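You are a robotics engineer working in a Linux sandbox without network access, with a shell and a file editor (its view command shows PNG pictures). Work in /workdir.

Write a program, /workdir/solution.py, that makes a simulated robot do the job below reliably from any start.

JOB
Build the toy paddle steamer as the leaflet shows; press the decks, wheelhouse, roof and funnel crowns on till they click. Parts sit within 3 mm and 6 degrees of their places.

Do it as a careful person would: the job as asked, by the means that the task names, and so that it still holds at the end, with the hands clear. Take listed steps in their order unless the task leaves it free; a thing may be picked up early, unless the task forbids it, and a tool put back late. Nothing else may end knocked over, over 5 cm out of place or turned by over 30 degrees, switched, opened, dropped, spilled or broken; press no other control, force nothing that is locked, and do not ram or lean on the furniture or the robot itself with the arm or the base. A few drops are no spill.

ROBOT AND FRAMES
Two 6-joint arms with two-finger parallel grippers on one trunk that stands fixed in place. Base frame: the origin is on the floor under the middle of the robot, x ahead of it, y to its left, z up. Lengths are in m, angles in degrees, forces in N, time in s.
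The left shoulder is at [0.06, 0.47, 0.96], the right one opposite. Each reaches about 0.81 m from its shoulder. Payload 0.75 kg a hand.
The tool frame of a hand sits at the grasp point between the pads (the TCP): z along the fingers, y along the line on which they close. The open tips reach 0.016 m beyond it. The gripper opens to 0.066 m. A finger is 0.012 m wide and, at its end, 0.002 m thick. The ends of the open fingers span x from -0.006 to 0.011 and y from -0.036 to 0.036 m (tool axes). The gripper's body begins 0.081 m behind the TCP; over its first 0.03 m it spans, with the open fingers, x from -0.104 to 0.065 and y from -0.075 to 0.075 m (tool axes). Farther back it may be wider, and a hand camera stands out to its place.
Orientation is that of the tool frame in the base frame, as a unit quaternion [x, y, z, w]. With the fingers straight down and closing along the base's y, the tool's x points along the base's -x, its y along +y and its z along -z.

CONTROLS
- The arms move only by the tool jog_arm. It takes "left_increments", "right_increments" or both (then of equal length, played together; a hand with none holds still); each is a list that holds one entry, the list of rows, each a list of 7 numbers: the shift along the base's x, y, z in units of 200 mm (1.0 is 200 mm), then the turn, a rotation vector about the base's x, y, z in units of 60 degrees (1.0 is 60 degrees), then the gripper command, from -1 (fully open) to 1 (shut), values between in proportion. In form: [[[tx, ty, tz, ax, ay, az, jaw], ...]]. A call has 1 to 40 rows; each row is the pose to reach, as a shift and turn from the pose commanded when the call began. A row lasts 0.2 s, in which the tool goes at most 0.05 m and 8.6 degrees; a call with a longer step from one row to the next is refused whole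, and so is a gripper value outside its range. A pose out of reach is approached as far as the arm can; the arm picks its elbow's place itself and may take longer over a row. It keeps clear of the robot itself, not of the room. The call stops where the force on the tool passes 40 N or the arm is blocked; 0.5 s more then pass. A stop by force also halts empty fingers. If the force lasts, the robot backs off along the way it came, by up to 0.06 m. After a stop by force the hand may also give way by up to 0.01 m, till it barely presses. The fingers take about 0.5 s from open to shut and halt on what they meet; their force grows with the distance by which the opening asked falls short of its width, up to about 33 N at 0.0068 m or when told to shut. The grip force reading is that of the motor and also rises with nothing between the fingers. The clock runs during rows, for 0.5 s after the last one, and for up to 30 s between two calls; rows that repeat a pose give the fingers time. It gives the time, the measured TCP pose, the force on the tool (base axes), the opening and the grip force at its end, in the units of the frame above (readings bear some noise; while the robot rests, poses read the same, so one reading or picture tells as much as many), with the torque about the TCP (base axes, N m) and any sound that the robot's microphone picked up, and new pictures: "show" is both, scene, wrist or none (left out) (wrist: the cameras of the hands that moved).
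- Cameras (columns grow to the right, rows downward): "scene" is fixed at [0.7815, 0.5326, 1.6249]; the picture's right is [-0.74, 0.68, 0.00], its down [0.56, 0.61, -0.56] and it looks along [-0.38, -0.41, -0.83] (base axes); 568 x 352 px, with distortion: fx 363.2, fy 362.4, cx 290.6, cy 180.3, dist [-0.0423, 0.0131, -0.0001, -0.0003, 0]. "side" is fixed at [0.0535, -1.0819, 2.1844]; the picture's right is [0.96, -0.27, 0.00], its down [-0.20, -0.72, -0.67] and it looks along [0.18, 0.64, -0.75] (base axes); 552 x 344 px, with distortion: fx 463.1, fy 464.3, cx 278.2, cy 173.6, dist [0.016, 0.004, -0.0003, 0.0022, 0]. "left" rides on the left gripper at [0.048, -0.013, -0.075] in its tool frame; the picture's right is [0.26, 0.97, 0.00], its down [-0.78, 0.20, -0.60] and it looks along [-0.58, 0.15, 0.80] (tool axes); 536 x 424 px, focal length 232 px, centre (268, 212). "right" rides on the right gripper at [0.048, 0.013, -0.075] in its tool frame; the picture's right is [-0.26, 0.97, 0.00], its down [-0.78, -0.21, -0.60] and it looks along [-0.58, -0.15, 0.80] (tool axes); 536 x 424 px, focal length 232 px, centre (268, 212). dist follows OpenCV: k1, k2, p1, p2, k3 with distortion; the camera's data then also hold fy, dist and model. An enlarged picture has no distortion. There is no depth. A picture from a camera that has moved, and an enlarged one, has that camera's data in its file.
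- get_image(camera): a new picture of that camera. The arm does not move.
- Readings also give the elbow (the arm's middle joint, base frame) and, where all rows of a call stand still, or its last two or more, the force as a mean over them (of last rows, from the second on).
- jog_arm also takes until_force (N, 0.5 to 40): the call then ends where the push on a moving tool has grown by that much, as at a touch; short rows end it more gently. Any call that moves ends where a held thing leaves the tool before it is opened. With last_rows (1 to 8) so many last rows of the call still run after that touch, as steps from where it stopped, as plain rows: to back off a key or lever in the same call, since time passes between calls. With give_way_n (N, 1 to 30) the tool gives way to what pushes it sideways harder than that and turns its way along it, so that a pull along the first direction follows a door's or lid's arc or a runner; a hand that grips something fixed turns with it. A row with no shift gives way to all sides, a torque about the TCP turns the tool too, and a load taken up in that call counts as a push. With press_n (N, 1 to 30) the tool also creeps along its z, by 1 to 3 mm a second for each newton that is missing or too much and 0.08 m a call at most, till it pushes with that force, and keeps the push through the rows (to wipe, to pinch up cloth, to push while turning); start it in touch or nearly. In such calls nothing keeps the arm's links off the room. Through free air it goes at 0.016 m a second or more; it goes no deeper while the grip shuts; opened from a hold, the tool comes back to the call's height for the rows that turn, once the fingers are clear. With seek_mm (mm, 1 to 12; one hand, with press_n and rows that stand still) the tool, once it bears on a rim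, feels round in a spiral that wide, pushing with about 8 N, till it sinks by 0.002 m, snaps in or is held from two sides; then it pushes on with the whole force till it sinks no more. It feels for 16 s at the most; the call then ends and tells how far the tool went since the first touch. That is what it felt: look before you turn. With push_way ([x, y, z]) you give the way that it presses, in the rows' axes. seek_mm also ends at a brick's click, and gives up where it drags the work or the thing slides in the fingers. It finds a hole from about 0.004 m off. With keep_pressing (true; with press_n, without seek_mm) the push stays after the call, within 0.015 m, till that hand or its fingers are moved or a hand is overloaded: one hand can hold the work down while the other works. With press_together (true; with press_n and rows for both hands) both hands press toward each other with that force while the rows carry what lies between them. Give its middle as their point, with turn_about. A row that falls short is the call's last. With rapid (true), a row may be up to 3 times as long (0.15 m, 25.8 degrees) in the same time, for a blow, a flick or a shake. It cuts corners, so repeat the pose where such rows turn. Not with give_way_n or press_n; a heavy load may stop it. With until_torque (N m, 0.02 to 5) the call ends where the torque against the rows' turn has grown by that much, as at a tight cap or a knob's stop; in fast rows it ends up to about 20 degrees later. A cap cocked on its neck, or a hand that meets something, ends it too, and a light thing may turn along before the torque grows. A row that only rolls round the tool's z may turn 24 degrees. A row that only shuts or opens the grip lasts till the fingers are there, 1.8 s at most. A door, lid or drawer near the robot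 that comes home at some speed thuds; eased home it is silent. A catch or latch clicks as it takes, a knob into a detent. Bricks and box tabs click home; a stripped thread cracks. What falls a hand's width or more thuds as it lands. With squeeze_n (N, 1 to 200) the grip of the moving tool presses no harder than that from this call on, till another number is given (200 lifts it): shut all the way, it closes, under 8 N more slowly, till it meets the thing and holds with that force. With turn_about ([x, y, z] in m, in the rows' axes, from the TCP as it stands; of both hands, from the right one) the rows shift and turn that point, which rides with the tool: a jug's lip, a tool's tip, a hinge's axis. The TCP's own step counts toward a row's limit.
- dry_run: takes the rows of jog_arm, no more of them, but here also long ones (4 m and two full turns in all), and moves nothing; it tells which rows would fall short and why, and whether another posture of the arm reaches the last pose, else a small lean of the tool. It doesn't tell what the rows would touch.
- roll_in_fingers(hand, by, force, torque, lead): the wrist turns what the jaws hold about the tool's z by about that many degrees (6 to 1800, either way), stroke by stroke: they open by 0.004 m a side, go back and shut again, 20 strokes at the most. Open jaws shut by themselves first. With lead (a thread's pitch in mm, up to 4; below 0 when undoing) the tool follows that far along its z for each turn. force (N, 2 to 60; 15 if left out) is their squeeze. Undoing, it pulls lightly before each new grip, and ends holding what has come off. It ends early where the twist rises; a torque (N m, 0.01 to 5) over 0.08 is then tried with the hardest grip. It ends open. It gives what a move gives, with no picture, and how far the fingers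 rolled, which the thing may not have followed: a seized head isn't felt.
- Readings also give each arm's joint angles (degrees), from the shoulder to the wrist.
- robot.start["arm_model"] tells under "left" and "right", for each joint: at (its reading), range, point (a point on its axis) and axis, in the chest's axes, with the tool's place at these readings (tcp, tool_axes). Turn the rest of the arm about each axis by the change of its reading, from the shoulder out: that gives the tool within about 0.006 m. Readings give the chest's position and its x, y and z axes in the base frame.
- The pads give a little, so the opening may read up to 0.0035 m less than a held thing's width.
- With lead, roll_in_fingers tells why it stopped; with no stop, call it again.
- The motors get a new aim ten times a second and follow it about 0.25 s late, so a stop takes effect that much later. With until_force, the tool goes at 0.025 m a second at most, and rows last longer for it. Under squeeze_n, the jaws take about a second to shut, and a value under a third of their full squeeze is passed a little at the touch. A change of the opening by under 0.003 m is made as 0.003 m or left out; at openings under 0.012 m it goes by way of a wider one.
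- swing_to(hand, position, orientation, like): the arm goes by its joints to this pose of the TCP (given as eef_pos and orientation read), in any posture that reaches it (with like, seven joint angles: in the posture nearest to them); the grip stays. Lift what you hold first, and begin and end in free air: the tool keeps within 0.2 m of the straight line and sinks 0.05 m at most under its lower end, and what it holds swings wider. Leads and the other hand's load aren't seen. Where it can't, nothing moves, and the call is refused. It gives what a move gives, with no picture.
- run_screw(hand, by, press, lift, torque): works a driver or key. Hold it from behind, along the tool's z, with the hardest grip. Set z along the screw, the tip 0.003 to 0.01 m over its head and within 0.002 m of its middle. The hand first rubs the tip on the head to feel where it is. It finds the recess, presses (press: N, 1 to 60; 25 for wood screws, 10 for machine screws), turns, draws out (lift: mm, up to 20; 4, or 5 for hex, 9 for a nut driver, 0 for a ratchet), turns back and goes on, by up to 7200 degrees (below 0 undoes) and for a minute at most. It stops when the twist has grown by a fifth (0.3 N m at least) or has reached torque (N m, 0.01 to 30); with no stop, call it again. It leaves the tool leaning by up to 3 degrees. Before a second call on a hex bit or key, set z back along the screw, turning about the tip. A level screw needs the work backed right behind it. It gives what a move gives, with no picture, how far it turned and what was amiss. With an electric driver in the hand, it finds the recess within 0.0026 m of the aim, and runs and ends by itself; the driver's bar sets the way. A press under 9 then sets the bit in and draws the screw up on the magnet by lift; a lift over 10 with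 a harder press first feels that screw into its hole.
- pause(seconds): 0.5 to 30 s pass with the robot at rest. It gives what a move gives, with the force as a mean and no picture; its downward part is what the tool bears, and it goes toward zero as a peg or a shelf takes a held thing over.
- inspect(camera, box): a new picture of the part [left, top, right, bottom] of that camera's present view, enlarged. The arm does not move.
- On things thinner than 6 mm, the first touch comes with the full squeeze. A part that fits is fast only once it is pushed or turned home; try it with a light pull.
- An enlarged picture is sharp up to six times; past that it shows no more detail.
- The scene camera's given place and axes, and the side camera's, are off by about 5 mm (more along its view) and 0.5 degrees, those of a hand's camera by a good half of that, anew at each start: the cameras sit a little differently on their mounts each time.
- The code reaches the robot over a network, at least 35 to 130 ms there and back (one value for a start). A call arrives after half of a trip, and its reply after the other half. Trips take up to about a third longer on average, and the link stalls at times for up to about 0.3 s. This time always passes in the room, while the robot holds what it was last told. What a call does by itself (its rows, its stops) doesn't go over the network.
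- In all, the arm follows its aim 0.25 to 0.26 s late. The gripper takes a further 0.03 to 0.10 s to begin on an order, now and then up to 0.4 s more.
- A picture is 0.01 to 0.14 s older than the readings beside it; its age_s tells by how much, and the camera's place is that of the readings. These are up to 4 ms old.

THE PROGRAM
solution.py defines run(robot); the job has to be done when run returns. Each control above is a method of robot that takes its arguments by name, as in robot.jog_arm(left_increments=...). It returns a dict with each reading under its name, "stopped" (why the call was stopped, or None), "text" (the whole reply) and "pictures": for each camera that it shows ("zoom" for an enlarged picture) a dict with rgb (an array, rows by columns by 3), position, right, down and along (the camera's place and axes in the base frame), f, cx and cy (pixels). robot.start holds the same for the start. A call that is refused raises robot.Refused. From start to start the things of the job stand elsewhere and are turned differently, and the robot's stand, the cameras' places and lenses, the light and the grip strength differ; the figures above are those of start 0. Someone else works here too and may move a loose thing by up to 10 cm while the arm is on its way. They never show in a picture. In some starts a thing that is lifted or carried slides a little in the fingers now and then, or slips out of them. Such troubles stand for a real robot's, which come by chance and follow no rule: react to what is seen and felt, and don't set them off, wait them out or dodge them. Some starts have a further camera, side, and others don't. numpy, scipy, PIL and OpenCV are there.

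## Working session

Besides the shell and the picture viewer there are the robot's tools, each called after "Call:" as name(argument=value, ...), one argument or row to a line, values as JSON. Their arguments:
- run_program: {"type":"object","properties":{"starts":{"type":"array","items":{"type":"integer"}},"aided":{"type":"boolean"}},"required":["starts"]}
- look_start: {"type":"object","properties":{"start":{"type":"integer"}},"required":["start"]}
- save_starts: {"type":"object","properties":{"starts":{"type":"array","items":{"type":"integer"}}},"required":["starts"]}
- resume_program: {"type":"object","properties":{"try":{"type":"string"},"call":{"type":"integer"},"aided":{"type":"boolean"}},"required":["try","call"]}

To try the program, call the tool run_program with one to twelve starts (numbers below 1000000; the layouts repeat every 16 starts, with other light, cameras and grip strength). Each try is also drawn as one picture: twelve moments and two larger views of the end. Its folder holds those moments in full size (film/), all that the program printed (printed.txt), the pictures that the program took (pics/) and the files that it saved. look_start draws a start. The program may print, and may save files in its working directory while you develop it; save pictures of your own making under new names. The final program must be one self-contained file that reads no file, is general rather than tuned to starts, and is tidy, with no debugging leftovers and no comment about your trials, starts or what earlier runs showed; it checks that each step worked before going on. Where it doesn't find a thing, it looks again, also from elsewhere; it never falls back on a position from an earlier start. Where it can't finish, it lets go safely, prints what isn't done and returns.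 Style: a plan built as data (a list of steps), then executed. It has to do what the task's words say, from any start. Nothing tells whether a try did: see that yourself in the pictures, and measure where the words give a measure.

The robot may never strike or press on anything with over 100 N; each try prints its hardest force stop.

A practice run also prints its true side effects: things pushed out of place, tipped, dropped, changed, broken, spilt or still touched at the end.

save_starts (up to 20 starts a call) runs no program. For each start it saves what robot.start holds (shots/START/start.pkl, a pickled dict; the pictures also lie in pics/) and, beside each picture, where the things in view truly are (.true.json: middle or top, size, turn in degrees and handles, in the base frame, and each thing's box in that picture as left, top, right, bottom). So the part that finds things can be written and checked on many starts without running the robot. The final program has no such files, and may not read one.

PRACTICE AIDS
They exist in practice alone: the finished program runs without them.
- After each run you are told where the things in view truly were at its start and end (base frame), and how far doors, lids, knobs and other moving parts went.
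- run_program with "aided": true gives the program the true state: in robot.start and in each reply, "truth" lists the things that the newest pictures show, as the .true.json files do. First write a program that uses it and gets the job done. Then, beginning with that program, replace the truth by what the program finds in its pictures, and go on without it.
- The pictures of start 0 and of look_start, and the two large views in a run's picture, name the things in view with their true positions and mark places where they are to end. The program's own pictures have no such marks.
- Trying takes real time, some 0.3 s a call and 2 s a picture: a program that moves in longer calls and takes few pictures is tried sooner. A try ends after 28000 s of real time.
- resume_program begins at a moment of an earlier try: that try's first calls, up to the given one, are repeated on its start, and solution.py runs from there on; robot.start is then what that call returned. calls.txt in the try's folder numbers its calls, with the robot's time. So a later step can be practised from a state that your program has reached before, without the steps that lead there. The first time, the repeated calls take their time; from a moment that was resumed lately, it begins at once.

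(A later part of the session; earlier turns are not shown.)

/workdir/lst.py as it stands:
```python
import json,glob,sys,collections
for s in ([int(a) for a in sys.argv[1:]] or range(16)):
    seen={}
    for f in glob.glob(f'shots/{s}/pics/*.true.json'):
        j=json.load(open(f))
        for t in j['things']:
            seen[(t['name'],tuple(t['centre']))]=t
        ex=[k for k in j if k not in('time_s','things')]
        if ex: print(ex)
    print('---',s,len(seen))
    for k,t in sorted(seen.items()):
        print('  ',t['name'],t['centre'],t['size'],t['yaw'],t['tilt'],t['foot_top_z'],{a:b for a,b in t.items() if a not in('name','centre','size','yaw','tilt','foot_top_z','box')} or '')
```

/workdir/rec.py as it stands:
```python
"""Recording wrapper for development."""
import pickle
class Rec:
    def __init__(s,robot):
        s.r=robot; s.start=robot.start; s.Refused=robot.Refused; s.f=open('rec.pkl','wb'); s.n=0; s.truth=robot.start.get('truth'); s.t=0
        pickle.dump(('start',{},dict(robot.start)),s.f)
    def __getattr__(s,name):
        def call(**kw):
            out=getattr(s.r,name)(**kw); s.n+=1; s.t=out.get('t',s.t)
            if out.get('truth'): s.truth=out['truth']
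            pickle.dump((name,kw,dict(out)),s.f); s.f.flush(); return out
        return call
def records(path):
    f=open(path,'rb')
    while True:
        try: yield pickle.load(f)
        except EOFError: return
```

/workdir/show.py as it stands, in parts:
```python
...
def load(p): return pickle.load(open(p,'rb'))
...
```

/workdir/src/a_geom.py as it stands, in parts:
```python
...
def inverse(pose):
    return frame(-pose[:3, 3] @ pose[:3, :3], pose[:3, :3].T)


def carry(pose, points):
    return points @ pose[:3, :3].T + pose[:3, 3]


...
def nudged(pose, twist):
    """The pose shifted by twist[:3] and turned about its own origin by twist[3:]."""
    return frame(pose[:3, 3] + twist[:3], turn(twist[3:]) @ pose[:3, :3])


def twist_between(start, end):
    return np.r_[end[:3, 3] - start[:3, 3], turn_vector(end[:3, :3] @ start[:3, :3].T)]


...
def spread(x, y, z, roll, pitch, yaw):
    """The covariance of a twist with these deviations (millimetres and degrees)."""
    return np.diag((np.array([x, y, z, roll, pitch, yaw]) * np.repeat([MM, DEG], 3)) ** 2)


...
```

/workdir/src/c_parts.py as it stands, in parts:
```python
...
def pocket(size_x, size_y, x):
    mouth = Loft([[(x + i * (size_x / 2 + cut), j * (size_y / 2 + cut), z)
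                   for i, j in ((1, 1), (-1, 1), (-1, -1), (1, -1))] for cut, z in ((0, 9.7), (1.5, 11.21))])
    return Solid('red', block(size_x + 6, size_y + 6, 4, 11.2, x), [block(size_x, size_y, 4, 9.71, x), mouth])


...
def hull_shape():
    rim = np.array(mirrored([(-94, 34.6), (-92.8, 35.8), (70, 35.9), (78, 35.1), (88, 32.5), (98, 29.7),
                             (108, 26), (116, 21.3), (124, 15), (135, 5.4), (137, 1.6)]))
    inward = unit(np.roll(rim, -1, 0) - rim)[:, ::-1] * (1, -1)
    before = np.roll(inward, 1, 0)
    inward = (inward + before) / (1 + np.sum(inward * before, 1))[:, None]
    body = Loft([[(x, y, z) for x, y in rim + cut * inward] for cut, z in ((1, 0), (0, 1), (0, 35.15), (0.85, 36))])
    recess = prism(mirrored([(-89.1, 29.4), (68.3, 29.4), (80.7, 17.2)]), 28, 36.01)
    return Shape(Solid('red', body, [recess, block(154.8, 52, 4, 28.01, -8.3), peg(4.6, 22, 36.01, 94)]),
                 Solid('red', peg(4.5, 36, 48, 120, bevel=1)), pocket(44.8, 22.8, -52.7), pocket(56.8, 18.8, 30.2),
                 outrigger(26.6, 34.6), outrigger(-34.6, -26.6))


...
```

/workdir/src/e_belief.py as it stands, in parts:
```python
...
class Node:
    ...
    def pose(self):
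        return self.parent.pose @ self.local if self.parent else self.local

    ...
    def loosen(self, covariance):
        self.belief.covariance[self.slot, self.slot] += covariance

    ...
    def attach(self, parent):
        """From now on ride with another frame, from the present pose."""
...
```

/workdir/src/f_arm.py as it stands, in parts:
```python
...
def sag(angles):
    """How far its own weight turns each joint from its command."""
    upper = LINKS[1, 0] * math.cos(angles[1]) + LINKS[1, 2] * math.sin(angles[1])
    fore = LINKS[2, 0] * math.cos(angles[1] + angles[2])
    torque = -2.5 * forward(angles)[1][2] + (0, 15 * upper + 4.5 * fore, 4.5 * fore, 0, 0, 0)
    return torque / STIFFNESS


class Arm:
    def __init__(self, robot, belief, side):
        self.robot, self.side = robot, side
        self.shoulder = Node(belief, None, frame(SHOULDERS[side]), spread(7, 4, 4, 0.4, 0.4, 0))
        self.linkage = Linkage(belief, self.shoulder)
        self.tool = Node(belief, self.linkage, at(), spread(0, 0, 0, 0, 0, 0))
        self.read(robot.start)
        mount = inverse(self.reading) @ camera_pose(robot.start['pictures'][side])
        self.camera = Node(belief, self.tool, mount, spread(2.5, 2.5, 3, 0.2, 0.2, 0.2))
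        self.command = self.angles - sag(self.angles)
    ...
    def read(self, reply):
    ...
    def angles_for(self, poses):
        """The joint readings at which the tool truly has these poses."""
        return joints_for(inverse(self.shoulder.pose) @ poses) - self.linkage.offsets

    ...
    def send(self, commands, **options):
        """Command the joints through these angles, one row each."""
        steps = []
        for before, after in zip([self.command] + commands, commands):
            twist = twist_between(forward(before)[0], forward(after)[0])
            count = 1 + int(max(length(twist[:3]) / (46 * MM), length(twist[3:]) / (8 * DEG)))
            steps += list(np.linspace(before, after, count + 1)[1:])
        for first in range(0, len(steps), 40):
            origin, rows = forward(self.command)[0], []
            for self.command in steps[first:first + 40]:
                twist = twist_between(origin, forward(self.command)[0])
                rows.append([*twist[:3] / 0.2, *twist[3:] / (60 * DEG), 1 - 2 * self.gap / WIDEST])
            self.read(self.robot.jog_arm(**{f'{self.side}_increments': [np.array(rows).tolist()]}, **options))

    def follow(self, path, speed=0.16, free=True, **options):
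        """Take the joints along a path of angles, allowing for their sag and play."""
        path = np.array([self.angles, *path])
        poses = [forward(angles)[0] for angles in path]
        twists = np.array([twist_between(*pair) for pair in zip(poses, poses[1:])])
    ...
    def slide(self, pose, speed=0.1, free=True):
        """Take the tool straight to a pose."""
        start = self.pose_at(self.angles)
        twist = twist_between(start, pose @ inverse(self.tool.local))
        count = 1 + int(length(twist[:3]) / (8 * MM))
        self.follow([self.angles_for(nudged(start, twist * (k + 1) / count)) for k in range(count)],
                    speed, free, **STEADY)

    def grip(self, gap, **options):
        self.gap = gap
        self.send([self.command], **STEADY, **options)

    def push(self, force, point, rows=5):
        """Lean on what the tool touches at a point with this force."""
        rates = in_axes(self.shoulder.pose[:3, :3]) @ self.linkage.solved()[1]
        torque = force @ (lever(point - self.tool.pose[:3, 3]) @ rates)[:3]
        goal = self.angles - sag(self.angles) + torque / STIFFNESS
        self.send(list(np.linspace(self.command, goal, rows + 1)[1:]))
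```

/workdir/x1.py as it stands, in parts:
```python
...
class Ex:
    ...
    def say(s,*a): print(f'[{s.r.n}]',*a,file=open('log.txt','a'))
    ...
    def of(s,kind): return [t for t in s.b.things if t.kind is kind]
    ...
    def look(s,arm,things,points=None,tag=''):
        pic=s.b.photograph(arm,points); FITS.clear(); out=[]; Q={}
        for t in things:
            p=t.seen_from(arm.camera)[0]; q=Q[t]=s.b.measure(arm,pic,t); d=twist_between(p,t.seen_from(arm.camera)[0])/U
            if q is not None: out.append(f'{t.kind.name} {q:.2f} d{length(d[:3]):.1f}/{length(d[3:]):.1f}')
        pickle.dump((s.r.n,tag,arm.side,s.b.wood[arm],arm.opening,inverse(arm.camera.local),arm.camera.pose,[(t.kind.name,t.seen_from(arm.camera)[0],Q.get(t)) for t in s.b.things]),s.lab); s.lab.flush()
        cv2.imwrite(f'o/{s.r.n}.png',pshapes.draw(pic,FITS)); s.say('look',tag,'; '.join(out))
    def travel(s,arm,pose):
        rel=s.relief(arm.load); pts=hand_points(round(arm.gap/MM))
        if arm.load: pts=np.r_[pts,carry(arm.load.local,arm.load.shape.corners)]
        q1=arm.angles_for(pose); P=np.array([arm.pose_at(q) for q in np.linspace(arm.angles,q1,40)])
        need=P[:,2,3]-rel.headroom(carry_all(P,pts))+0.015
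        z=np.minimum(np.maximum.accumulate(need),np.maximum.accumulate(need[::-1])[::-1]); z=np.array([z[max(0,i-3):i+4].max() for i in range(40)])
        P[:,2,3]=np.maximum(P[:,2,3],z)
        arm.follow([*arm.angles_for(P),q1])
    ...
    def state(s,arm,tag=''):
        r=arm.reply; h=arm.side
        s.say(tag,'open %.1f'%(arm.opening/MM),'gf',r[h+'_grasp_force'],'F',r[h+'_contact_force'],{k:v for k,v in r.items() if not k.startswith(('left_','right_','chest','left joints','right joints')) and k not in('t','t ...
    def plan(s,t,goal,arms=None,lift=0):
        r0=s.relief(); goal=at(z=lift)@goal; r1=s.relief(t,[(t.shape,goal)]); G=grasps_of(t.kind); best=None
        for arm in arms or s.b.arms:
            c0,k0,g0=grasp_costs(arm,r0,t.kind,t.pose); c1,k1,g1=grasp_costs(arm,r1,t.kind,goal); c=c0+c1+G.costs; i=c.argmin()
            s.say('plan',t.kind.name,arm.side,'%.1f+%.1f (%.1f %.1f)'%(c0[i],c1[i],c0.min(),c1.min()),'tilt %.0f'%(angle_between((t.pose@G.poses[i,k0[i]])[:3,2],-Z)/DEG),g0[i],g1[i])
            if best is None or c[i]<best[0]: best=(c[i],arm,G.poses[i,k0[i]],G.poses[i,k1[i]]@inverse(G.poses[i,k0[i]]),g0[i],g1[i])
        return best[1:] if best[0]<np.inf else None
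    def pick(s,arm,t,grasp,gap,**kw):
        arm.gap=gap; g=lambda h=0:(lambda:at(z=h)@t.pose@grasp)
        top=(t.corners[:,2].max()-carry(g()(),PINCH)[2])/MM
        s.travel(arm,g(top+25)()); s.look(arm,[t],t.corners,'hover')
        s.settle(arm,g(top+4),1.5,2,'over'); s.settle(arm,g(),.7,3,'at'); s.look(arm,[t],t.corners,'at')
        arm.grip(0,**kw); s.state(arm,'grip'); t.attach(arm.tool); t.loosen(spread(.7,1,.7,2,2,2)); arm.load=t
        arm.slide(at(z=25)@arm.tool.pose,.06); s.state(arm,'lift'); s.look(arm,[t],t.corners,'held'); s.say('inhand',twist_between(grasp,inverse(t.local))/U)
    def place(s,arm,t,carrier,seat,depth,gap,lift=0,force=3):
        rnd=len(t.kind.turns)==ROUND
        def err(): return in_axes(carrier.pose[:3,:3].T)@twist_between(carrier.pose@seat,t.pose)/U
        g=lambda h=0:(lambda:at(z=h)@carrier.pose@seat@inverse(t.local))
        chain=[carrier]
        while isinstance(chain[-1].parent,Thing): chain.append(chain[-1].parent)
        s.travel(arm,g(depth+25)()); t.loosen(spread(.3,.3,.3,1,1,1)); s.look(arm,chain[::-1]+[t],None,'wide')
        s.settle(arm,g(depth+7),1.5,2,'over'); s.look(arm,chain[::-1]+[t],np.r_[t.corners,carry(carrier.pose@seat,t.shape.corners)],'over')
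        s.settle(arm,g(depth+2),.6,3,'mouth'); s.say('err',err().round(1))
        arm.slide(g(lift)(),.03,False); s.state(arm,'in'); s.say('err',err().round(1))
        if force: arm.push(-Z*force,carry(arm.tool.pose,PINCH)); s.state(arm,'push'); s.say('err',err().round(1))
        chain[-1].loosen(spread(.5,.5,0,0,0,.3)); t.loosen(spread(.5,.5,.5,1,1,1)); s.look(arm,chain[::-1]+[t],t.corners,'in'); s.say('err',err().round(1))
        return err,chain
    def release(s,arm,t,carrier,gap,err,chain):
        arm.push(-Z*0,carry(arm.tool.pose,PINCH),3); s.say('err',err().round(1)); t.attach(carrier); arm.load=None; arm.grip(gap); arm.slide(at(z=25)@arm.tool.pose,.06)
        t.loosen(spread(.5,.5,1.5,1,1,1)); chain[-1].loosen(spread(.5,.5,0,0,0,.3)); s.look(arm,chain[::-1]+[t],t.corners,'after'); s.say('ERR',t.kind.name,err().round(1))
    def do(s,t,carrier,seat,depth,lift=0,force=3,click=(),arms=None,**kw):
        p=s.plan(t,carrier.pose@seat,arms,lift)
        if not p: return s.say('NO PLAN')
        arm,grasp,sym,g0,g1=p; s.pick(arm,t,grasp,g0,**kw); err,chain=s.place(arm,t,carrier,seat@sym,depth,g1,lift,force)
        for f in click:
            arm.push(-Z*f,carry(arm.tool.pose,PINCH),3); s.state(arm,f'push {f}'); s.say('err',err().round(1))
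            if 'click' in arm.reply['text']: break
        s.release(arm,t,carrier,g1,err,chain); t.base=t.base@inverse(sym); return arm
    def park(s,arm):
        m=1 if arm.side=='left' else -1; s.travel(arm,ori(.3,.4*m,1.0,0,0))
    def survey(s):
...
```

View /workdir/start0/pics/000_scene.png

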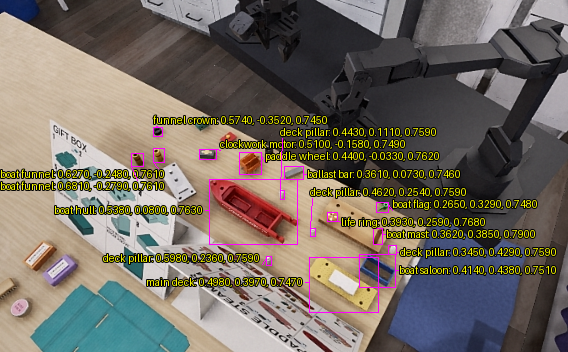

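```bash
cd /workdir && sed -i 's/pocket(44.8, 22.8, -52.7), pocket(56.8, 18.8, 30.2)/pocket(44.8, 22.8, -56), pocket(56.8, 18.8, 32)/; s/((0, 9.7), (1.5, 11.21))/((0, 10.5), (1.5, 12.01))/; s/size_y + 6, 4, 11.2, x), \[block(size_x, size_y, 4, 9.71, x)/size_y + 6, 4, 12, x), [block(size_x, size_y, 4, 10.51, x)/' src/c_parts.py && sed -n 5,11p src/c_parts.py && ls runs && python - <<'E'
from rec import records
import numpy as np
R=list(records('runs/024_start7/rec.pkl'))
for i,(n,kw,r) in enumerate(R):
    if r.get('stopped'):
        print(i,r['text'][:1500]); 
        for j in range(i-1,i+4):
            n,kw,r=R[j]
            if n=='jog_arm':
                rows=np.array(kw['left_increments'][0]); print(j,len(rows),(rows[-1,:3]*200).round(1),r['left_eef_pos'],r['left_opening'])
        break
E
```

```text
def pocket(size_x, size_y, x):
    mouth = Loft([[(x + i * (size_x / 2 + cut), j * (size_y / 2 + cut), z)
                   for i, j in ((1, 1), (-1, 1), (-1, -1), (1, -1))] for cut, z in ((0, 10.5), (1.5, 12.01))])
    return Solid('red', block(size_x + 6, size_y + 6, 4, 12, x), [block(size_x, size_y, 4, 10.51, x), mouth])


002_start7
003_start7
004_start7
006_start7
007_start7
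008_start7
009_start7
010_start7
011_start7
012_start7
013_start7
014_start7
015_start4
016_start0
016_start1
016_start2
016_start3
016_start4
016_start5
016_start6
016_start7
017_start10
017_start11
017_start12
017_start13
017_start14
017_start15
017_start8
017_start9
018_start7
019_start7
020_start7
020_start8
021_start7
022_start7
023_start7
024_start7
79 t: 92.3
left_eef_pos: [0.5045, 0.1171, 0.8266]
left_orientation: [0.436, 0.9, -0.021, 0.014]
left_contact_force: [2.1, -1.8, 0.4]
left_moment: [0.0, 0.01, -0.03]
left_opening: 0.0
left_grasp_force: 25.0
left_joint angles: [37.7, 50.9, 0.0, 53.9, 2.2, 73.2, -14.6]
left_elbow: [0.2739, 0.305, 1.1031]
right_eef_pos: [0.3005, -0.4025, 0.9965]
right_orientation: [0.004, 1.0, -0.014, 0.012]
right_contact_force: [1.1, 0.3, 0.5]
right_moment: [-0.04, 0.04, 0.02]
right_opening: 0.066
right_grasp_force: 0.1
right_joint angles: [17.2, -19.8, 0.0, 122.6, -2.0, 76.4, 18.0]
right_elbow: [0.016, -0.4829, 1.262]
left joints allow a turn about the tool's z of: [160.0, -190.0]
chest position: [0.0001, 0.0002, 0.9601]
chest axes: [[1.0, 0.0, 0.0], [0.0, 1.0, 0.0], [0.0, 0.0, 1.0]]
stopped in row 26 (left hand): the held thing left the tool; the commanded pose is now the measured one
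79 34 [ -56.4 -340.5   29.3] [0.5045, 0.1171, 0.8266] 0.0
81 9 [-32.5 -58.4 -20.6] [0.4733, 0.0624, 0.8092] 0.0
82 3 [ -5.4 -13.3  -3.1] [0.4677, 0.0489, 0.8056] 0.0
```

```bash
cd /workdir && rm -rf runs/002* runs/003* runs/004* runs/006* runs/007* runs/009* runs/01[0-5]* runs/018* runs/019* runs/02[0-3]* && python - <<'E'
import re
s=open('src/f_arm.py').read()
s=s.replace('''class Arm:
    def __init__''','''class Mishap(Exception):
    """Something did not go as planned; the step may be tried again."""


class Arm:
    def __init__''')
s=s.replace('''[np.array(rows).tolist()]}, **options))
''','''[np.array(rows).tolist()]}, **options))
            if self.reply['stopped']:
                self.command = self.angles - sag(self.angles) / 2
                self.servo_doubt[:, 0, 0] += (3 * DEG) ** 2
                raise Mishap(self.reply['stopped'])
''')
open('src/f_arm.py','w').write(s)
s=open('x1.py').read()
a=s.index("        arm.slide(g(lift)(),.03,False)"); b=s.index("        if force: arm.push")
s=s[:a]+'''        for h in sorted({max(depth-1.5,lift),max(depth-4,lift),lift})[::-1]:
            arm.slide(g(h)(),.03,False); e=err(); s.say('down to',h,'err',e.round(1),arm.reply[arm.side+'_contact_force'])
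            if e[2]>h+2.2:
                s.say('BLOCKED'); break
'''+s[b:]
s=s.replace("def do(s,t,carrier","""def do(s,t,*a,**kw):
        try: return s.do_(t,*a,**kw)
        except Mishap as m:
            s.say('MISHAP',m); raise
    def do_(s,t,carrier""")
s=s.replace("arm,grasp,sym,g0,g1=p;","""arm,grasp,sym,g0,g1=p
        for other in s.b.arms:
            if other is not arm and abs(other.reading[1,3])<.39: s.park(other)
        """).replace("         s.pick(arm,t,grasp,g0","        s.pick(arm,t,grasp,g0")
s=s.replace("""err().round(1))
    def do(""","""err().round(1))
        s.say('truth',[(t['name'],t['centre'],t['yaw'],t['tilt']) for t in s.r.truth if any(w in t['name'] for w in t0.kind.name.split()[-1:]+['hull'])])
    def do(""").replace("arm.push(-Z*0,","t0=t; arm.push(-Z*0,")
open('x1.py','w').write(s)
E
cat > solution.py <<'E'
import sys; sys.path.insert(0,'/workdir')
from x1 import *
def run(robot):
    e=Ex(robot); e.survey(); hull=e.of(HULL)[0]; main=e.of(MAIN_DECK)[0]; A=[e.L]
    e.say([t.kind.name for t in e.b.things])
    try:
        e.do(e.of(MOTOR)[0],hull,at(-56,0,4),8,arms=A)
        e.do(e.of(BALLAST)[0],hull,at(32,0,4),8,lift=3,force=0,arms=A)
        e.do(main,hull,at(-4.2,0,28),8,click=(6,10,14,18,22,26),arms=A)
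        e.do(e.of(SALOON)[0],main,at(-5,0,8),9.4,arms=A)
        for t,(x,y) in zip(e.of(PILLAR),((54,19),(54,-19),(-64,19),(-64,-19))): e.do(t,main,at(x,y,.7),7.3,arms=A)
    except Mishap: pass
    e.park(e.L)
E
python -c "import x1"; python lst.py 7
```

```text
--- 7 16
   ballast bar [0.54, 0.149, 0.741] [0.056, 0.018, 0.014] 88.0 0 [0.734, 0.748] 
   boat flag [0.294, 0.368, 0.743] [0.038, 0.012, 0.018] 72.0 0 [0.734, 0.752] 
   boat funnel [0.364, 0.045, 0.756] [0.018, 0.019, 0.044] 171.0 0 [0.734, 0.778] 
   boat funnel [0.555, 0.006, 0.756] [0.018, 0.019, 0.044] 166.0 0 [0.734, 0.778] 
   boat hull [0.467, 0.041, 0.758] [0.28, 0.072, 0.048] -91.0 0 [0.734, 0.782] 
   boat mast [0.372, 0.383, 0.785] [0.012, 0.012, 0.094] -90.0 0 [0.738, 0.832] 
   boat saloon [0.442, 0.327, 0.747] [0.076, 0.04, 0.026] -88.0 0 [0.734, 0.76] 
   clockwork motor [0.31, 0.111, 0.744] [0.044, 0.022, 0.02] -151.0 0 [0.734, 0.754] 
   deck pillar [0.256, 0.369, 0.754] [0.012, 0.012, 0.04] 18.0 0 [0.734, 0.774] 
   deck pillar [0.395, 0.156, 0.754] [0.012, 0.012, 0.04] -79.0 0 [0.734, 0.774] 
   deck pillar [0.421, 0.4, 0.754] [0.012, 0.012, 0.04] -17.0 0 [0.734, 0.774] 
   deck pillar [0.554, 0.069, 0.754] [0.012, 0.012, 0.04] 136.0 0 [0.734, 0.774] 
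   funnel crown [0.553, -0.429, 0.741] [0.025, 0.026, 0.013] -112.0 0 [0.734, 0.747] 
   life ring [0.373, 0.253, 0.763] [0.025, 0.026, 0.008] -90.0 0 [0.759, 0.767] 
   main deck [0.514, 0.385, 0.743] [0.168, 0.058, 0.017] 98.0 0 [0.734, 0.751] 
   paddle wheel [0.37, -0.023, 0.758] [0.047, 0.047, 0.07] -74.0 90 [0.734, 0.781] 
```

Call:
run_program(
  starts=[7],
  aided=true,
)

```text
start 7: the program ran to its end; ended at 103 s after 86 calls; force stops 0; side effects: none; picture: runs/025_start7/film.png
truly, at the start (base frame, m): boat hull middle [0.467, 0.041, 0.758], turned -91.0 degrees; ballast bar middle [0.54, 0.149, 0.741], turned 88.0 degrees; clockwork motor middle [0.31, 0.111, 0.744], turned -151.0 degrees; paddle wheel middle [0.37, -0.023, 0.758], turned -74.0 degrees; deck pillar middle [0.421, 0.4, 0.754], turned -17.0 degrees; deck pillar middle [0.395, 0.156, 0.754], turned -79.0 degrees; deck pillar middle [0.256, 0.369, 0.754], turned 18.0 degrees; deck pillar middle [0.554, 0.069, 0.754], turned 136.0 degrees; boat funnel middle [0.364, 0.045, 0.756], turned 171.0 degrees; boat funnel middle [0.555, 0.006, 0.756], turned 166.0 degrees; boat saloon middle [0.442, 0.327, 0.747], turned -88.0 degrees; boat mast middle [0.372, 0.383, 0.785], turned -90.0 degrees; boat flag middle [0.294, 0.368, 0.743], turned 72.0 degrees; life ring middle [0.373, 0.253, 0.763], turned -90.0 degrees; main deck middle [0.514, 0.385, 0.743], turned 98.0 degrees; funnel crown middle [0.553, -0.429, 0.741], turned -112.0 degrees
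truly, at the end (base frame, m): boat hull middle [0.467, 0.043, 0.758], turned -91.0 degrees; ballast bar middle [0.466, 0.011, 0.745], turned 90.0 degrees; clockwork motor middle [0.468, 0.099, 0.749], turned -91.0 degrees; paddle wheel middle [0.37, -0.023, 0.758], turned -74.0 degrees; deck pillar middle [0.421, 0.4, 0.754], turned -17.0 degrees; deck pillar middle [0.256, 0.369, 0.754], turned 18.0 degrees; deck pillar middle [0.554, 0.069, 0.754], turned 136.0 degrees; boat funnel middle [0.364, 0.045, 0.756], turned 171.0 degrees; boat funnel middle [0.555, 0.006, 0.756], turned 166.0 degrees; boat saloon middle [0.442, 0.327, 0.747], turned -88.0 degrees; boat mast middle [0.372, 0.383, 0.785], turned -90.0 degrees; boat flag middle [0.294, 0.368, 0.743], turned 72.0 degrees; life ring middle [0.373, 0.253, 0.763], turned -90.0 degrees; main deck middle [0.5, 0.117, 0.781], turned -54.0 degrees; funnel crown middle [0.553, -0.429, 0.741], turned -112.0 degrees; funnel crown middle [0.356, -0.297, 0.741], turned -151.0 degrees
```

```bash
cd /workdir && tail -n +9 runs/025_start7/log.txt | cut -c1-220; python - <<'E'
from rec import records
import numpy as np
R=list(records('runs/025_start7/rec.pkl'))
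for i,(n,kw,r) in enumerate(R):
    if i>72:
        print(i,n,r.get('t'),r.get('left_opening'),r.get('left_eef_pos'),[(t['centre'],t['yaw'],t['tilt']) for t in r.get('truth') or [] if 'main' in t['name']])
E
```

```text
[23] ['hull', 'ballast', 'motor', 'paddle wheel', 'pillar', 'pillar', 'pillar', 'pillar', 'funnel', 'funnel', 'saloon', 'mast', 'flag', 'life ring', 'main deck', 'crown', 'rack']
[23] plan motor left 0.5+1.5 (0.5 1.5) tilt 5 0.038 0.032
[25] look hover motor 0.85 d1.6/0.5
[26] settle over [ 0.4 -0.2  0.3]
[28] settle at [-0.5  0.5 -0.3] [-0.5  0.4 -0.4]
[29] look at motor 0.83 d0.1/0.0
[30] grip open 20.8 gf 33.4 F [-1.3, 3.1, 0.8] {}
[31] lift open 20.8 gf 32.7 F [-0.1, -0.4, -1.8] {}
[32] look held motor 0.94 d0.8/0.3
[32] inhand [-0.07 -0.14 -0.07  0.17  0.25 -0.12]
[34] look wide hull 0.69 d0.6/0.1; motor 0.69 d0.4/0.3
[36] settle over [ 1.  -1.1  1.3] [ 0.5 -0.6 -0.1]
[37] look over hull 0.74 d0.2/0.1; motor 0.74 d0.1/0.2
[40] settle mouth [-0.7 -1.3  0.1] [-1.3 -0.8 -0.6] [-1.   0.2 -0.5]
[40] err [-0.3 -1.1  9.5 -0.2  0.2 -0.1]
[41] down to 6.5 err [ 0.4  0.1  6.4  0.2 -0.   0.4] [-0.4, 0.8, 0.7]
[42] down to 4 err [ 0.5  0.2  5.1 -0.  -0.2  0.2] [-0.5, -0.5, 1.5]
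[43] down to 0 err [-0.7 -0.3  1.5 -0.2  0.2  0.1] [-1.6, 1.6, 3.4]
[44] push open 20.8 gf 32.7 F [-2.1, 1.2, -0.3] {}
[44] err [-1.7 -1.3  1.7 -0.5  0.5  0.1]
[45] look in hull 0.49 d1.8/0.4; motor 0.81 d0.2/0.5
[45] err [-0.4 -0.1  1.4 -0.4  0.9 -0.1]
[46] err [-1.1 -0.7  3.4 -0.6  1.1 -0.2]
[49] look after hull 0.67 d1.0/0.0; motor 0.73 d1.2/0.5
[49] ERR motor [-0.7 -0.3  2.3 -0.3  1.6 -0.1]
[49] truth [('boat hull', [0.466, 0.043, 0.758], -91.0, 0), ('clockwork motor', [0.467, 0.099, 0.749], -91.0, 1)]
[49] plan ballast left 1.0+2.9 (1.0 2.9) tilt 10 0.034 0.028
[51] look hover ballast 0.97 d1.4/0.3
[52] settle over [1.  0.9 1.2]
[55] settle at [ 2.2 -0.3  1.6] [-0.8  0.5 -1.1] [-0.7  0.3 -1.1]
[56] look at ballast 0.98 d0.4/0.1
[57] grip open 17.2 gf 33.2 F [3.9, -1.7, -1.0] {}
[58] lift open 17.2 gf 32.8 F [3.0, -1.4, -2.5] {}
[59] look held ballast 0.96 d0.8/0.1
[59] inhand [ 0.07  0.06 -1.15  0.1  -0.24  0.17]
[61] look wide hull 0.69 d1.0/0.1; ballast 0.92 d0.6/0.6
[63] settle over [2.3 0.2 1.5] [-0.8  2.8 -3.5]
[64] look over hull 0.75 d0.3/0.1; ballast 0.93 d0.2/0.5
[67] settle mouth [-1.4  2.  -2.7] [-0.7 -1.2 -2.2] [-1.5  0.4 -2.5]
[67] err [-0.4 -1.6  7.6 -0.2  0.2  0.2]
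[68] down to 6.5 err [ 1.2  0.5  7.5  0.2 -0.2  0.1] [-3.1, 3.0, 0.1]
[69] down to 4 err [ 0.6  0.5  6.8  0.2 -0.1  0.1] [-3.4, 3.4, -0.2]
[69] BLOCKED
[70] look in hull 0.67 d0.4/0.1; ballast 0.92 d0.1/0.4
[70] err [ 0.8  0.5  6.4 -0.2  0.   0.2]
[71] err [ 1.2  1.5  6.2  0.2 -0.1  0.3]
[74] look after hull 0.74 d0.5/0.1; ballast 0.97 d5.1/1.0
[74] ERR ballast [-0.3 -0.2  1.6  1.2 -0.   0.5]
[74] truth [('boat hull', [0.467, 0.043, 0.758], -91.0, 0), ('ballast bar', [0.466, 0.011, 0.745], 90.0, 0)]
[74] plan main deck left 0.5+0.9 (0.5 0.8) tilt 5 0.049 0.049
[76] look hover main deck 0.73 d1.4/0.3
[78] settle over [1.6 0.  1.1] [ 0.7 -0.7  0.1]
[80] settle at [-0.7  0.4 -1. ] [ 0.7 -0.   0.2]
[81] look at main deck 0.81 d1.0/0.2
[82] grip open 32.2 gf 33.0 F [2.3, -0.4, 0.0] {}
[83] lift open 32.2 gf 32.4 F [-0.4, -1.0, -2.5] {}
[84] look held main deck 0.83 d0.2/0.1
[84] inhand [-0.95 -0.06  0.43 -0.14 -0.11  0.35]
[85] MISHAP stopped in row 28 (left hand): the held thing left the tool; the commanded pose is now the measured one
73 jog_arm 77.1 0.0282 [0.466, 0.0102, 0.7911] [([0.514, 0.385, 0.743], 98.0, 0)]
74 inspect None None None [([0.514, 0.385, 0.743], 98.0, 0)]
75 jog_arm 84.8 0.0492 [0.5165, 0.3817, 0.7941] [([0.514, 0.385, 0.743], 98.0, 0)]
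76 inspect None None None [([0.514, 0.385, 0.743], 98.0, 0)]
77 jog_arm 86.3 0.0492 [0.5156, 0.3833, 0.7711] [([0.514, 0.385, 0.743], 98.0, 0)]
78 jog_arm 87.3 0.0492 [0.5147, 0.3826, 0.7701] [([0.514, 0.385, 0.743], 98.0, 0)]
79 jog_arm 88.5 0.0492 [0.5133, 0.3837, 0.7611] [([0.514, 0.385, 0.743], 98.0, 0)]
80 jog_arm 89.4 0.0492 [0.5147, 0.3833, 0.7623] [([0.514, 0.385, 0.743], 98.0, 0)]
81 inspect None None None [([0.514, 0.385, 0.743], 98.0, 0)]
82 jog_arm 91.0 0.0322 [0.5146, 0.3834, 0.7623] [([0.514, 0.385, 0.743], 98.0, 0)]
83 jog_arm 92.4 0.0322 [0.5123, 0.3839, 0.7854] [([0.512, 0.386, 0.766], 98.0, 1)]
84 inspect None None None [([0.512, 0.386, 0.766], 98.0, 1)]
85 jog_arm 99.1 0.0 [0.4903, 0.0956, 0.8243] [([0.5, 0.117, 0.781], -54.0, 2)]
86 jog_arm 102.8 0.0 [0.2994, 0.3951, 1.0053] [([0.5, 0.117, 0.781], -54.0, 2)]
```

```bash
cd /workdir && ls runs/025_start7/film; python - <<'E'
from rec import records
import numpy as np
np.set_printoptions(suppress=True,precision=1,linewidth=200)
R=list(records('runs/025_start7/rec.pkl'))
rows=np.array(R[85][1]['left_increments'][0]); print(np.c_[rows[:,:3]*200,rows[:,3:6]*60][::3]); print(R[85][2]['text'][:400])
E
```

```text
00_0s.png
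01_12s.png
02_18s.png
03_32s.png
04_38s.png
05_48s.png
06_55s.png
07_66s.png
08_71s.png
09_85s.png
10_91s.png
11_103s.png
[[  -2.8  -13.3  -11.9    0.3    1.9   -6.5]
 [   4.9  -44.7   -8.3   -0.1    2.5  -24.5]
 [   9.9  -77.1   -4.5   -0.4    3.   -42.5]
 [  12.  -110.    -0.6   -0.6    3.2  -60.4]
 [  14.1 -144.7   29.6   -0.3    1.7  -78.5]
 [   7.5 -176.5   16.3   -0.5    3.   -96.4]
 [   1.1 -209.7   16.7   -0.1    2.5 -114.4]
 [  -8.3 -242.4   31.     0.6    1.7 -132.4]
 [ -20.2 -274.4   31.4    1.6    0.5 -150.3]
 [ -34.8 -305.6   30.1    3.    -1.  -168.3]
 [ -51.9 -335.6   29.1   -4.7    2.9  173.7]]
t: 99.1
left_eef_pos: [0.4903, 0.0956, 0.8243]
left_orientation: [0.536, 0.844, -0.024, 0.019]
left_contact_force: [0.2, -0.1, -1.1]
left_moment: [0.0, -0.01, -0.02]
left_opening: 0.0
left_grasp_force: 25.3
left_joint angles: [40.2, 51.3, 0.0, 53.6, 2.6, 72.6, -25.5]
left_elbow: [0.267, 0.295, 1.1008]
right_eef_pos: [0.3021, -0.4021, 0.9964]
right_orientation: [0.0, 1.0, -0.013, 0.013]
right_conta
```

View /workdir/runs/025_start7/film.png

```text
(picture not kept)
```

```bash
cd /workdir && cat > solution.py <<'E'
import sys; sys.path.insert(0,'/workdir')
from x1 import *
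def run(robot):
    e=Ex(robot); e.survey(); hull=e.of(HULL)[0]; main=e.of(MAIN_DECK)[0]; A=[e.L]
    try:
        arm,grasp,sym,g0,g1=e.plan(main,hull.pose@at(-4.2,0,28),A)
        e.pick(arm,main,grasp,g0); P=arm.tool.pose
        for i in range(4):
            e.travel(arm,nudged(P,np.r_[-.03,-.15*(1-i%2),.05,0,0,-1.5*(1-i%2)])); main.loosen(spread(1,1,1,2,2,2)); e.look(arm,[main],main.corners); e.say('inhand',twist_between(grasp,inverse(main.local))/U); e.state(arm)
        err,chain=e.place(arm,main,hull,at(-4.2,0,28),8,g1)
        for f in (6,10,14,18,22,26):
            arm.push(-Z*f,carry(arm.tool.pose,PINCH),3); e.state(arm,f'push {f}'); e.say('err',err().round(1))
            if 'click' in arm.reply['text']: break
        e.release(arm,main,hull,g1,err,chain)
        e.do(e.of(SALOON)[0],main,at(-5,0,8),9.4,arms=A)
        for t,(x,y) in zip(e.of(PILLAR),((54,19),(54,-19),(-64,19),(-64,-19))): e.do(t,main,at(x,y,.7),7.3,arms=A)
    except Mishap as m: e.say(m)
    e.park(e.L)
E
```

```text
(no output)
```

Call:
run_program(
  starts=[7],
  aided=true,
)

```text
start 7: the program ran to its end; ended at 44 s after 35 calls; force stops 0; side effects: none; picture: runs/026_start7/film.png
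truly, at the start (base frame, m): boat hull middle [0.467, 0.041, 0.758], turned -91.0 degrees; ballast bar middle [0.54, 0.149, 0.741], turned 88.0 degrees; clockwork motor middle [0.31, 0.111, 0.744], turned -151.0 degrees; paddle wheel middle [0.37, -0.023, 0.758], turned -74.0 degrees; deck pillar middle [0.421, 0.4, 0.754], turned -17.0 degrees; deck pillar middle [0.395, 0.156, 0.754], turned -79.0 degrees; deck pillar middle [0.256, 0.369, 0.754], turned 18.0 degrees; deck pillar middle [0.554, 0.069, 0.754], turned 136.0 degrees; boat funnel middle [0.364, 0.045, 0.756], turned 171.0 degrees; boat funnel middle [0.555, 0.006, 0.756], turned 166.0 degrees; boat saloon middle [0.442, 0.327, 0.747], turned -88.0 degrees; boat mast middle [0.372, 0.383, 0.785], turned -90.0 degrees; boat flag middle [0.294, 0.368, 0.743], turned 72.0 degrees; life ring middle [0.373, 0.253, 0.763], turned -90.0 degrees; main deck middle [0.514, 0.385, 0.743], turned 98.0 degrees; funnel crown middle [0.553, -0.429, 0.741], turned -112.0 degrees
truly, at the end (base frame, m): boat hull middle [0.467, 0.041, 0.758], turned -91.0 degrees; ballast bar middle [0.54, 0.149, 0.741], turned 88.0 degrees; clockwork motor middle [0.31, 0.111, 0.744], turned -151.0 degrees; paddle wheel middle [0.37, -0.023, 0.758], turned -74.0 degrees; deck pillar middle [0.421, 0.4, 0.754], turned -17.0 degrees; deck pillar middle [0.395, 0.156, 0.754], turned -79.0 degrees; deck pillar middle [0.256, 0.369, 0.754], turned 18.0 degrees; deck pillar middle [0.554, 0.069, 0.754], turned 136.0 degrees; boat funnel middle [0.364, 0.045, 0.756], turned 171.0 degrees; boat funnel middle [0.555, 0.006, 0.756], turned 166.0 degrees; boat saloon middle [0.442, 0.327, 0.747], turned -88.0 degrees; boat mast middle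 [0.372, 0.383, 0.785], turned -90.0 degrees; boat flag middle [0.294, 0.368, 0.743], turned 72.0 degrees; life ring middle [0.373, 0.253, 0.763], turned -90.0 degrees; main deck middle [0.493, 0.259, 0.743], turned 36.0 degrees; funnel crown middle [0.553, -0.429, 0.741], turned -112.0 degrees
```

```bash
cd /workdir && tail -n +9 runs/026_start7/log.txt | cut -c1-200
```

```text
[23] plan main deck left 0.5+0.9 (0.5 0.9) tilt 5 0.049 0.049
[25] look hover main deck 0.84 d1.7/0.2
[26] settle over [-0.3 -0.2 -0.2]
[27] settle at [ 0.5 -0.5 -0.9]
[28] look at main deck 0.82 d0.3/0.0
[29] grip open 32.2 gf 33.4 F [-3.2, 0.4, -0.2] {}
[30] lift open 32.2 gf 33.1 F [-0.3, 0.3, -2.8] {}
[31] look held main deck 0.82 d0.3/0.3
[31] inhand [-0.6  -0.07 -0.88 -0.    0.15  0.04]
[33] look  main deck 0.73 d4.4/0.7
[33] inhand [-0.74 -0.11  3.5   0.34 -0.41  0.13]
[33]  open 32.2 gf 33.0 F [-0.7, 0.2, -2.7] {}
[34] stopped in row 5 (left hand): the held thing left the tool; the commanded pose is now the measured one
```

```bash
cd /workdir && cat > solution.py <<'E'
import sys; sys.path.insert(0,'/workdir')
from x1 import *
def run(robot):
    e=Ex(robot); e.survey(); hull=e.of(HULL)[0]; main=e.of(MAIN_DECK)[0]; A=[e.L]
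    try:
      for t,sq,mode in ((main,200,'still'),(main,200,'move'),(main,200,'turn'),(main,8,'still'),(main,8,'turn'),(e.of(SALOON)[0],200,'turn')):
        arm,grasp,sym,g0,g1=e.plan(t,t.pose,A)
        e.pick(arm,t,grasp,g0,squeeze_n=sq); P=arm.tool.pose; out=[]; t0=e.r.t
        for i in range(6):
            d=twist_between(grasp,inverse(t.local))/U; out.append('%.1fs %.1f'%(e.r.t-t0,d[2]))
            if d[2]>2.5: break
            if mode=='still': arm.send([arm.command]*4)
            else: arm.follow([arm.angles_for(nudged(P,np.r_[0,-.04*(mode=='move'),0,0,0,-.2*(mode=='turn')]*(1-i%2)))])
            t.loosen(spread(1,1,1,2,2,2)); e.look(arm,[t],t.corners)
        e.say('RES',t.kind.name,sq,mode,arm.opening,out)
        arm.slide(P); arm.slide(at(z=(e.b.table.pose[2,3]-t.pose[2,3])/MM+1)@arm.tool.pose,.04,False); t.attach(e.b.table); arm.load=None; arm.grip(g0); arm.slide(at(z=25)@arm.tool.pose); t.loosen(spread(1,1,2,2,2,2)); e.look(arm,[t],t.corners)
    except Mishap as m: e.say('RES',m,out)
    e.park(e.L)
E
```

```text
(no output)
```

Call:
run_program(
  starts=[7],
  aided=true,
)

```text
start 7: the program ran to its end; ended at 165 s after 181 calls; force stops 0; side effects: none; picture: runs/027_start7/film.png
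truly, at the start (base frame, m): boat hull middle [0.467, 0.041, 0.758], turned -91.0 degrees; ballast bar middle [0.54, 0.149, 0.741], turned 88.0 degrees; clockwork motor middle [0.31, 0.111, 0.744], turned -151.0 degrees; paddle wheel middle [0.37, -0.023, 0.758], turned -74.0 degrees; deck pillar middle [0.421, 0.4, 0.754], turned -17.0 degrees; deck pillar middle [0.395, 0.156, 0.754], turned -79.0 degrees; deck pillar middle [0.256, 0.369, 0.754], turned 18.0 degrees; deck pillar middle [0.554, 0.069, 0.754], turned 136.0 degrees; boat funnel middle [0.364, 0.045, 0.756], turned 171.0 degrees; boat funnel middle [0.555, 0.006, 0.756], turned 166.0 degrees; boat saloon middle [0.442, 0.327, 0.747], turned -88.0 degrees; boat mast middle [0.372, 0.383, 0.785], turned -90.0 degrees; boat flag middle [0.294, 0.368, 0.743], turned 72.0 degrees; life ring middle [0.373, 0.253, 0.763], turned -90.0 degrees; main deck middle [0.514, 0.385, 0.743], turned 98.0 degrees; funnel crown middle [0.553, -0.429, 0.741], turned -112.0 degrees
truly, at the end (base frame, m): boat hull middle [0.467, 0.041, 0.758], turned -91.0 degrees; ballast bar middle [0.54, 0.149, 0.741], turned 88.0 degrees; clockwork motor middle [0.31, 0.111, 0.744], turned -151.0 degrees; paddle wheel middle [0.37, -0.023, 0.758], turned -74.0 degrees; deck pillar middle [0.421, 0.4, 0.754], turned -17.0 degrees; deck pillar middle [0.395, 0.156, 0.754], turned -79.0 degrees; deck pillar middle [0.256, 0.369, 0.754], turned 18.0 degrees; deck pillar middle [0.554, 0.069, 0.754], turned 136.0 degrees; boat funnel middle [0.364, 0.045, 0.756], turned 171.0 degrees; boat funnel middle [0.555, 0.006, 0.756], turned 166.0 degrees; boat saloon middle [0.441, 0.328, 0.747], turned -87.0 degrees; boat mast middle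 [0.372, 0.383, 0.785], turned -90.0 degrees; boat flag middle [0.294, 0.368, 0.743], turned 72.0 degrees; life ring middle [0.373, 0.253, 0.763], turned -90.0 degrees; main deck middle [0.519, 0.388, 0.743], turned 97.0 degrees; funnel crown middle [0.553, -0.429, 0.741], turned -112.0 degrees
```

```bash
cd /workdir && grep RES runs/027_start7/log.txt | cut -c1-200
```

```text
[43] RES main deck 200 still 0.0322 ['0.0s -0.1', '1.5s -0.1', '3.0s -0.1', '4.5s -0.1', '5.9s -0.1', '7.4s -0.1']
[70] RES main deck 200 move 0.0322 ['0.0s 0.2', '1.3s 0.1', '2.6s 0.1', '3.9s 0.2', '5.1s 0.2', '6.4s 0.1']
[97] RES main deck 200 turn 0.0322 ['0.0s 0.3', '1.6s 0.3', '3.1s 0.3', '4.6s 0.3', '6.0s 0.3', '7.5s 0.3']
[123] RES main deck 8 still 0.0329 ['0.0s -0.3', '1.5s -0.3', '3.0s -0.3', '4.4s -0.3', '5.9s -0.3', '7.4s -0.3']
[148] RES main deck 8 turn 0.0328 ['0.0s -0.7', '1.5s -0.7', '3.0s -0.7', '4.4s -0.7', '5.9s -0.7', '7.4s -0.7']
[175] RES saloon 200 turn 0.0388 ['0.0s 0.4', '1.5s 0.4', '3.0s 0.4', '4.4s 0.4', '5.9s 0.4', '7.4s 0.4']
```

```bash
cd /workdir && sed -n 72,103p pshapes.py | cut -c1-260; cat > mklay.py <<'E'
import pickle,glob,json,collections
L={}
for s in range(16):
    st,log=pickle.load(open(glob.glob(f'runs/01[67]_start{s}/log.pkl')[0],'rb')); seen={}
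    if s==0: print(log[0].keys())
    for t in (st.get('truth') or [])+[t for l in log for t in l.get('truth') or []]: seen.setdefault((t['name'],tuple(round(c/0.004) for c in t['centre'][:2])),t)
    L[s]=list(seen.values()); c=collections.Counter(t['name'] for t in L[s]); print(s,len(seen),{k:v for k,v in c.items() if v!={'deck pillar':4,'boat funnel':2,'funnel crown':2}.get(k,1)})
print(set(t['name'] for l in L.values() for t in l))
pickle.dump(L,open('layouts.pkl','wb'))
E
python mklay.py
```

```text
    return Shape(*S)
def _rack(d):
    H=d('H',18); y0,y1,x0,x1=d('y0',-62),d('y1',18),d('x0',-22),d('x1',158)
    holes=[h for k in range(4) for h in bore(d('hr',4),H-8,H,d('hx',0)+k*d('hs',45),d('hy',-44),d('s',1))]+[peg(4.7,4,H+.01)]
    return Shape(Solid('beech',block(x1-x0,y1-y0,0,H,(x0+x1)/2,(y0+y1)/2),holes),Solid('beech',peg(d('fr',2.8),H,d('ft',34),d('fx',75))),Solid('beech',peg(d('rr',3.6),H,d('rt',32),130)))
def _finger(d,m=1):
    zt=d('zt',15)
    def ring(z,x0,x1,y0,y1): return [(x0,m*y0,z),(x1,m*y0,z),(x1,m*y1,z),(x0,m*y1,z)]
    mid=ring(-40,d('m0',-21),d('m1',22),d('mi',5),d('mo',25))
    return Shape(Solid('black',Loft([ring(zt,d('t0',-4),d('t1',7),d('ti',0),d('to',1.5)),mid])),
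        Solid('black',Loft([ring(-39.9,-22,23,4.5,26),ring(-48,-26,28,5,28),ring(-57,-27,29,5.5,28),ring(-82,-21,22,6,28)]),exact=False))
def _fingerm(d): return None
def finger(m,over={}):
    def d(n,v):
        k='finger.'+n; VAL.setdefault(k,v); USED.setdefault('finger',{})[k]=1
        return VAL[k]+over.get(k,0)
    return _finger(d,m)
KINDS='hull main upper saloon house roof motor ballast pillar funnel crown mast flag ring wheel rack'.split()
NAME={'boat hull':'hull','ballast bar':'ballast','clockwork motor':'motor','paddle wheel':'wheel','deck pillar':'pillar','boat funnel':'funnel','boat saloon':'saloon','boat mast':'mast','boat flag':'flag','life ring':'ring','main deck':'main','funnel crown':'c
def truth_pose(t):
    k=NAME.get(t['name']) or ('roof' if 'roof' in t['name'] else 'house' if 'house' in t['name'] else None)
    T=frame([*t['centre'][:2],t['foot_top_z'][0]],turn(Z*t['yaw']*DEG))
    if k=='flag': T=T@at(13)
    if k=='wheel': T=frame(t['centre'],turn(Z*(t['yaw'])*DEG)@turn(X*np.pi/2)@turn(Z*np.pi/8))
    return k,T
def draw(pic,outs,scale=1):
    im=(np.clip(pic.rgb[:,:,::-1],0,1)**0.8*255).astype(np.uint8); im=cv2.resize(im,None,fx=scale,fy=scale,interpolation=cv2.INTER_CUBIC)
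    for o,pose in outs:
        px=pic.project(carry(pose,o.local)); m=getattr(o,'merit',np.ones(len(px)))
        for (u,v),w in zip(px,m):
            cv2.circle(im,(int(((u+.5)*scale-.5)*16),int(((v+.5)*scale-.5)*16)),12,(0,255,0) if w>.25 else (255,0,255),-1,cv2.LINE_AA,4)
    return im
dict_keys(['position', 'right', 'down', 'along', 'f', 'cx', 'cy', 'age_s', 'rgb', 'hand', 'tag', 'box', 'truth', 'read', 'cmd'])
0 16 {'funnel crown': 1}
1 16 {'funnel crown': 1}
2 16 {'funnel crown': 1}
3 16 {'funnel crown': 1}
4 16 {'funnel crown': 1}
5 16 {'funnel crown': 1}
6 16 {'funnel crown': 1}
7 16 {'funnel crown': 1}
8 16 {'funnel crown': 1}
9 16 {'funnel crown': 1}
10 16 {'funnel crown': 1}
11 16 {'funnel crown': 1}
12 16 {'funnel crown': 1}
13 16 {'funnel crown': 1}
14 16 {'funnel crown': 1}
15 16 {'funnel crown': 1}
{'boat hull', 'boat funnel', 'boat saloon', 'boat mast', 'main deck', 'funnel crown', 'clockwork motor', 'life ring', 'boat flag', 'paddle wheel', 'ballast bar', 'deck pillar'}
```

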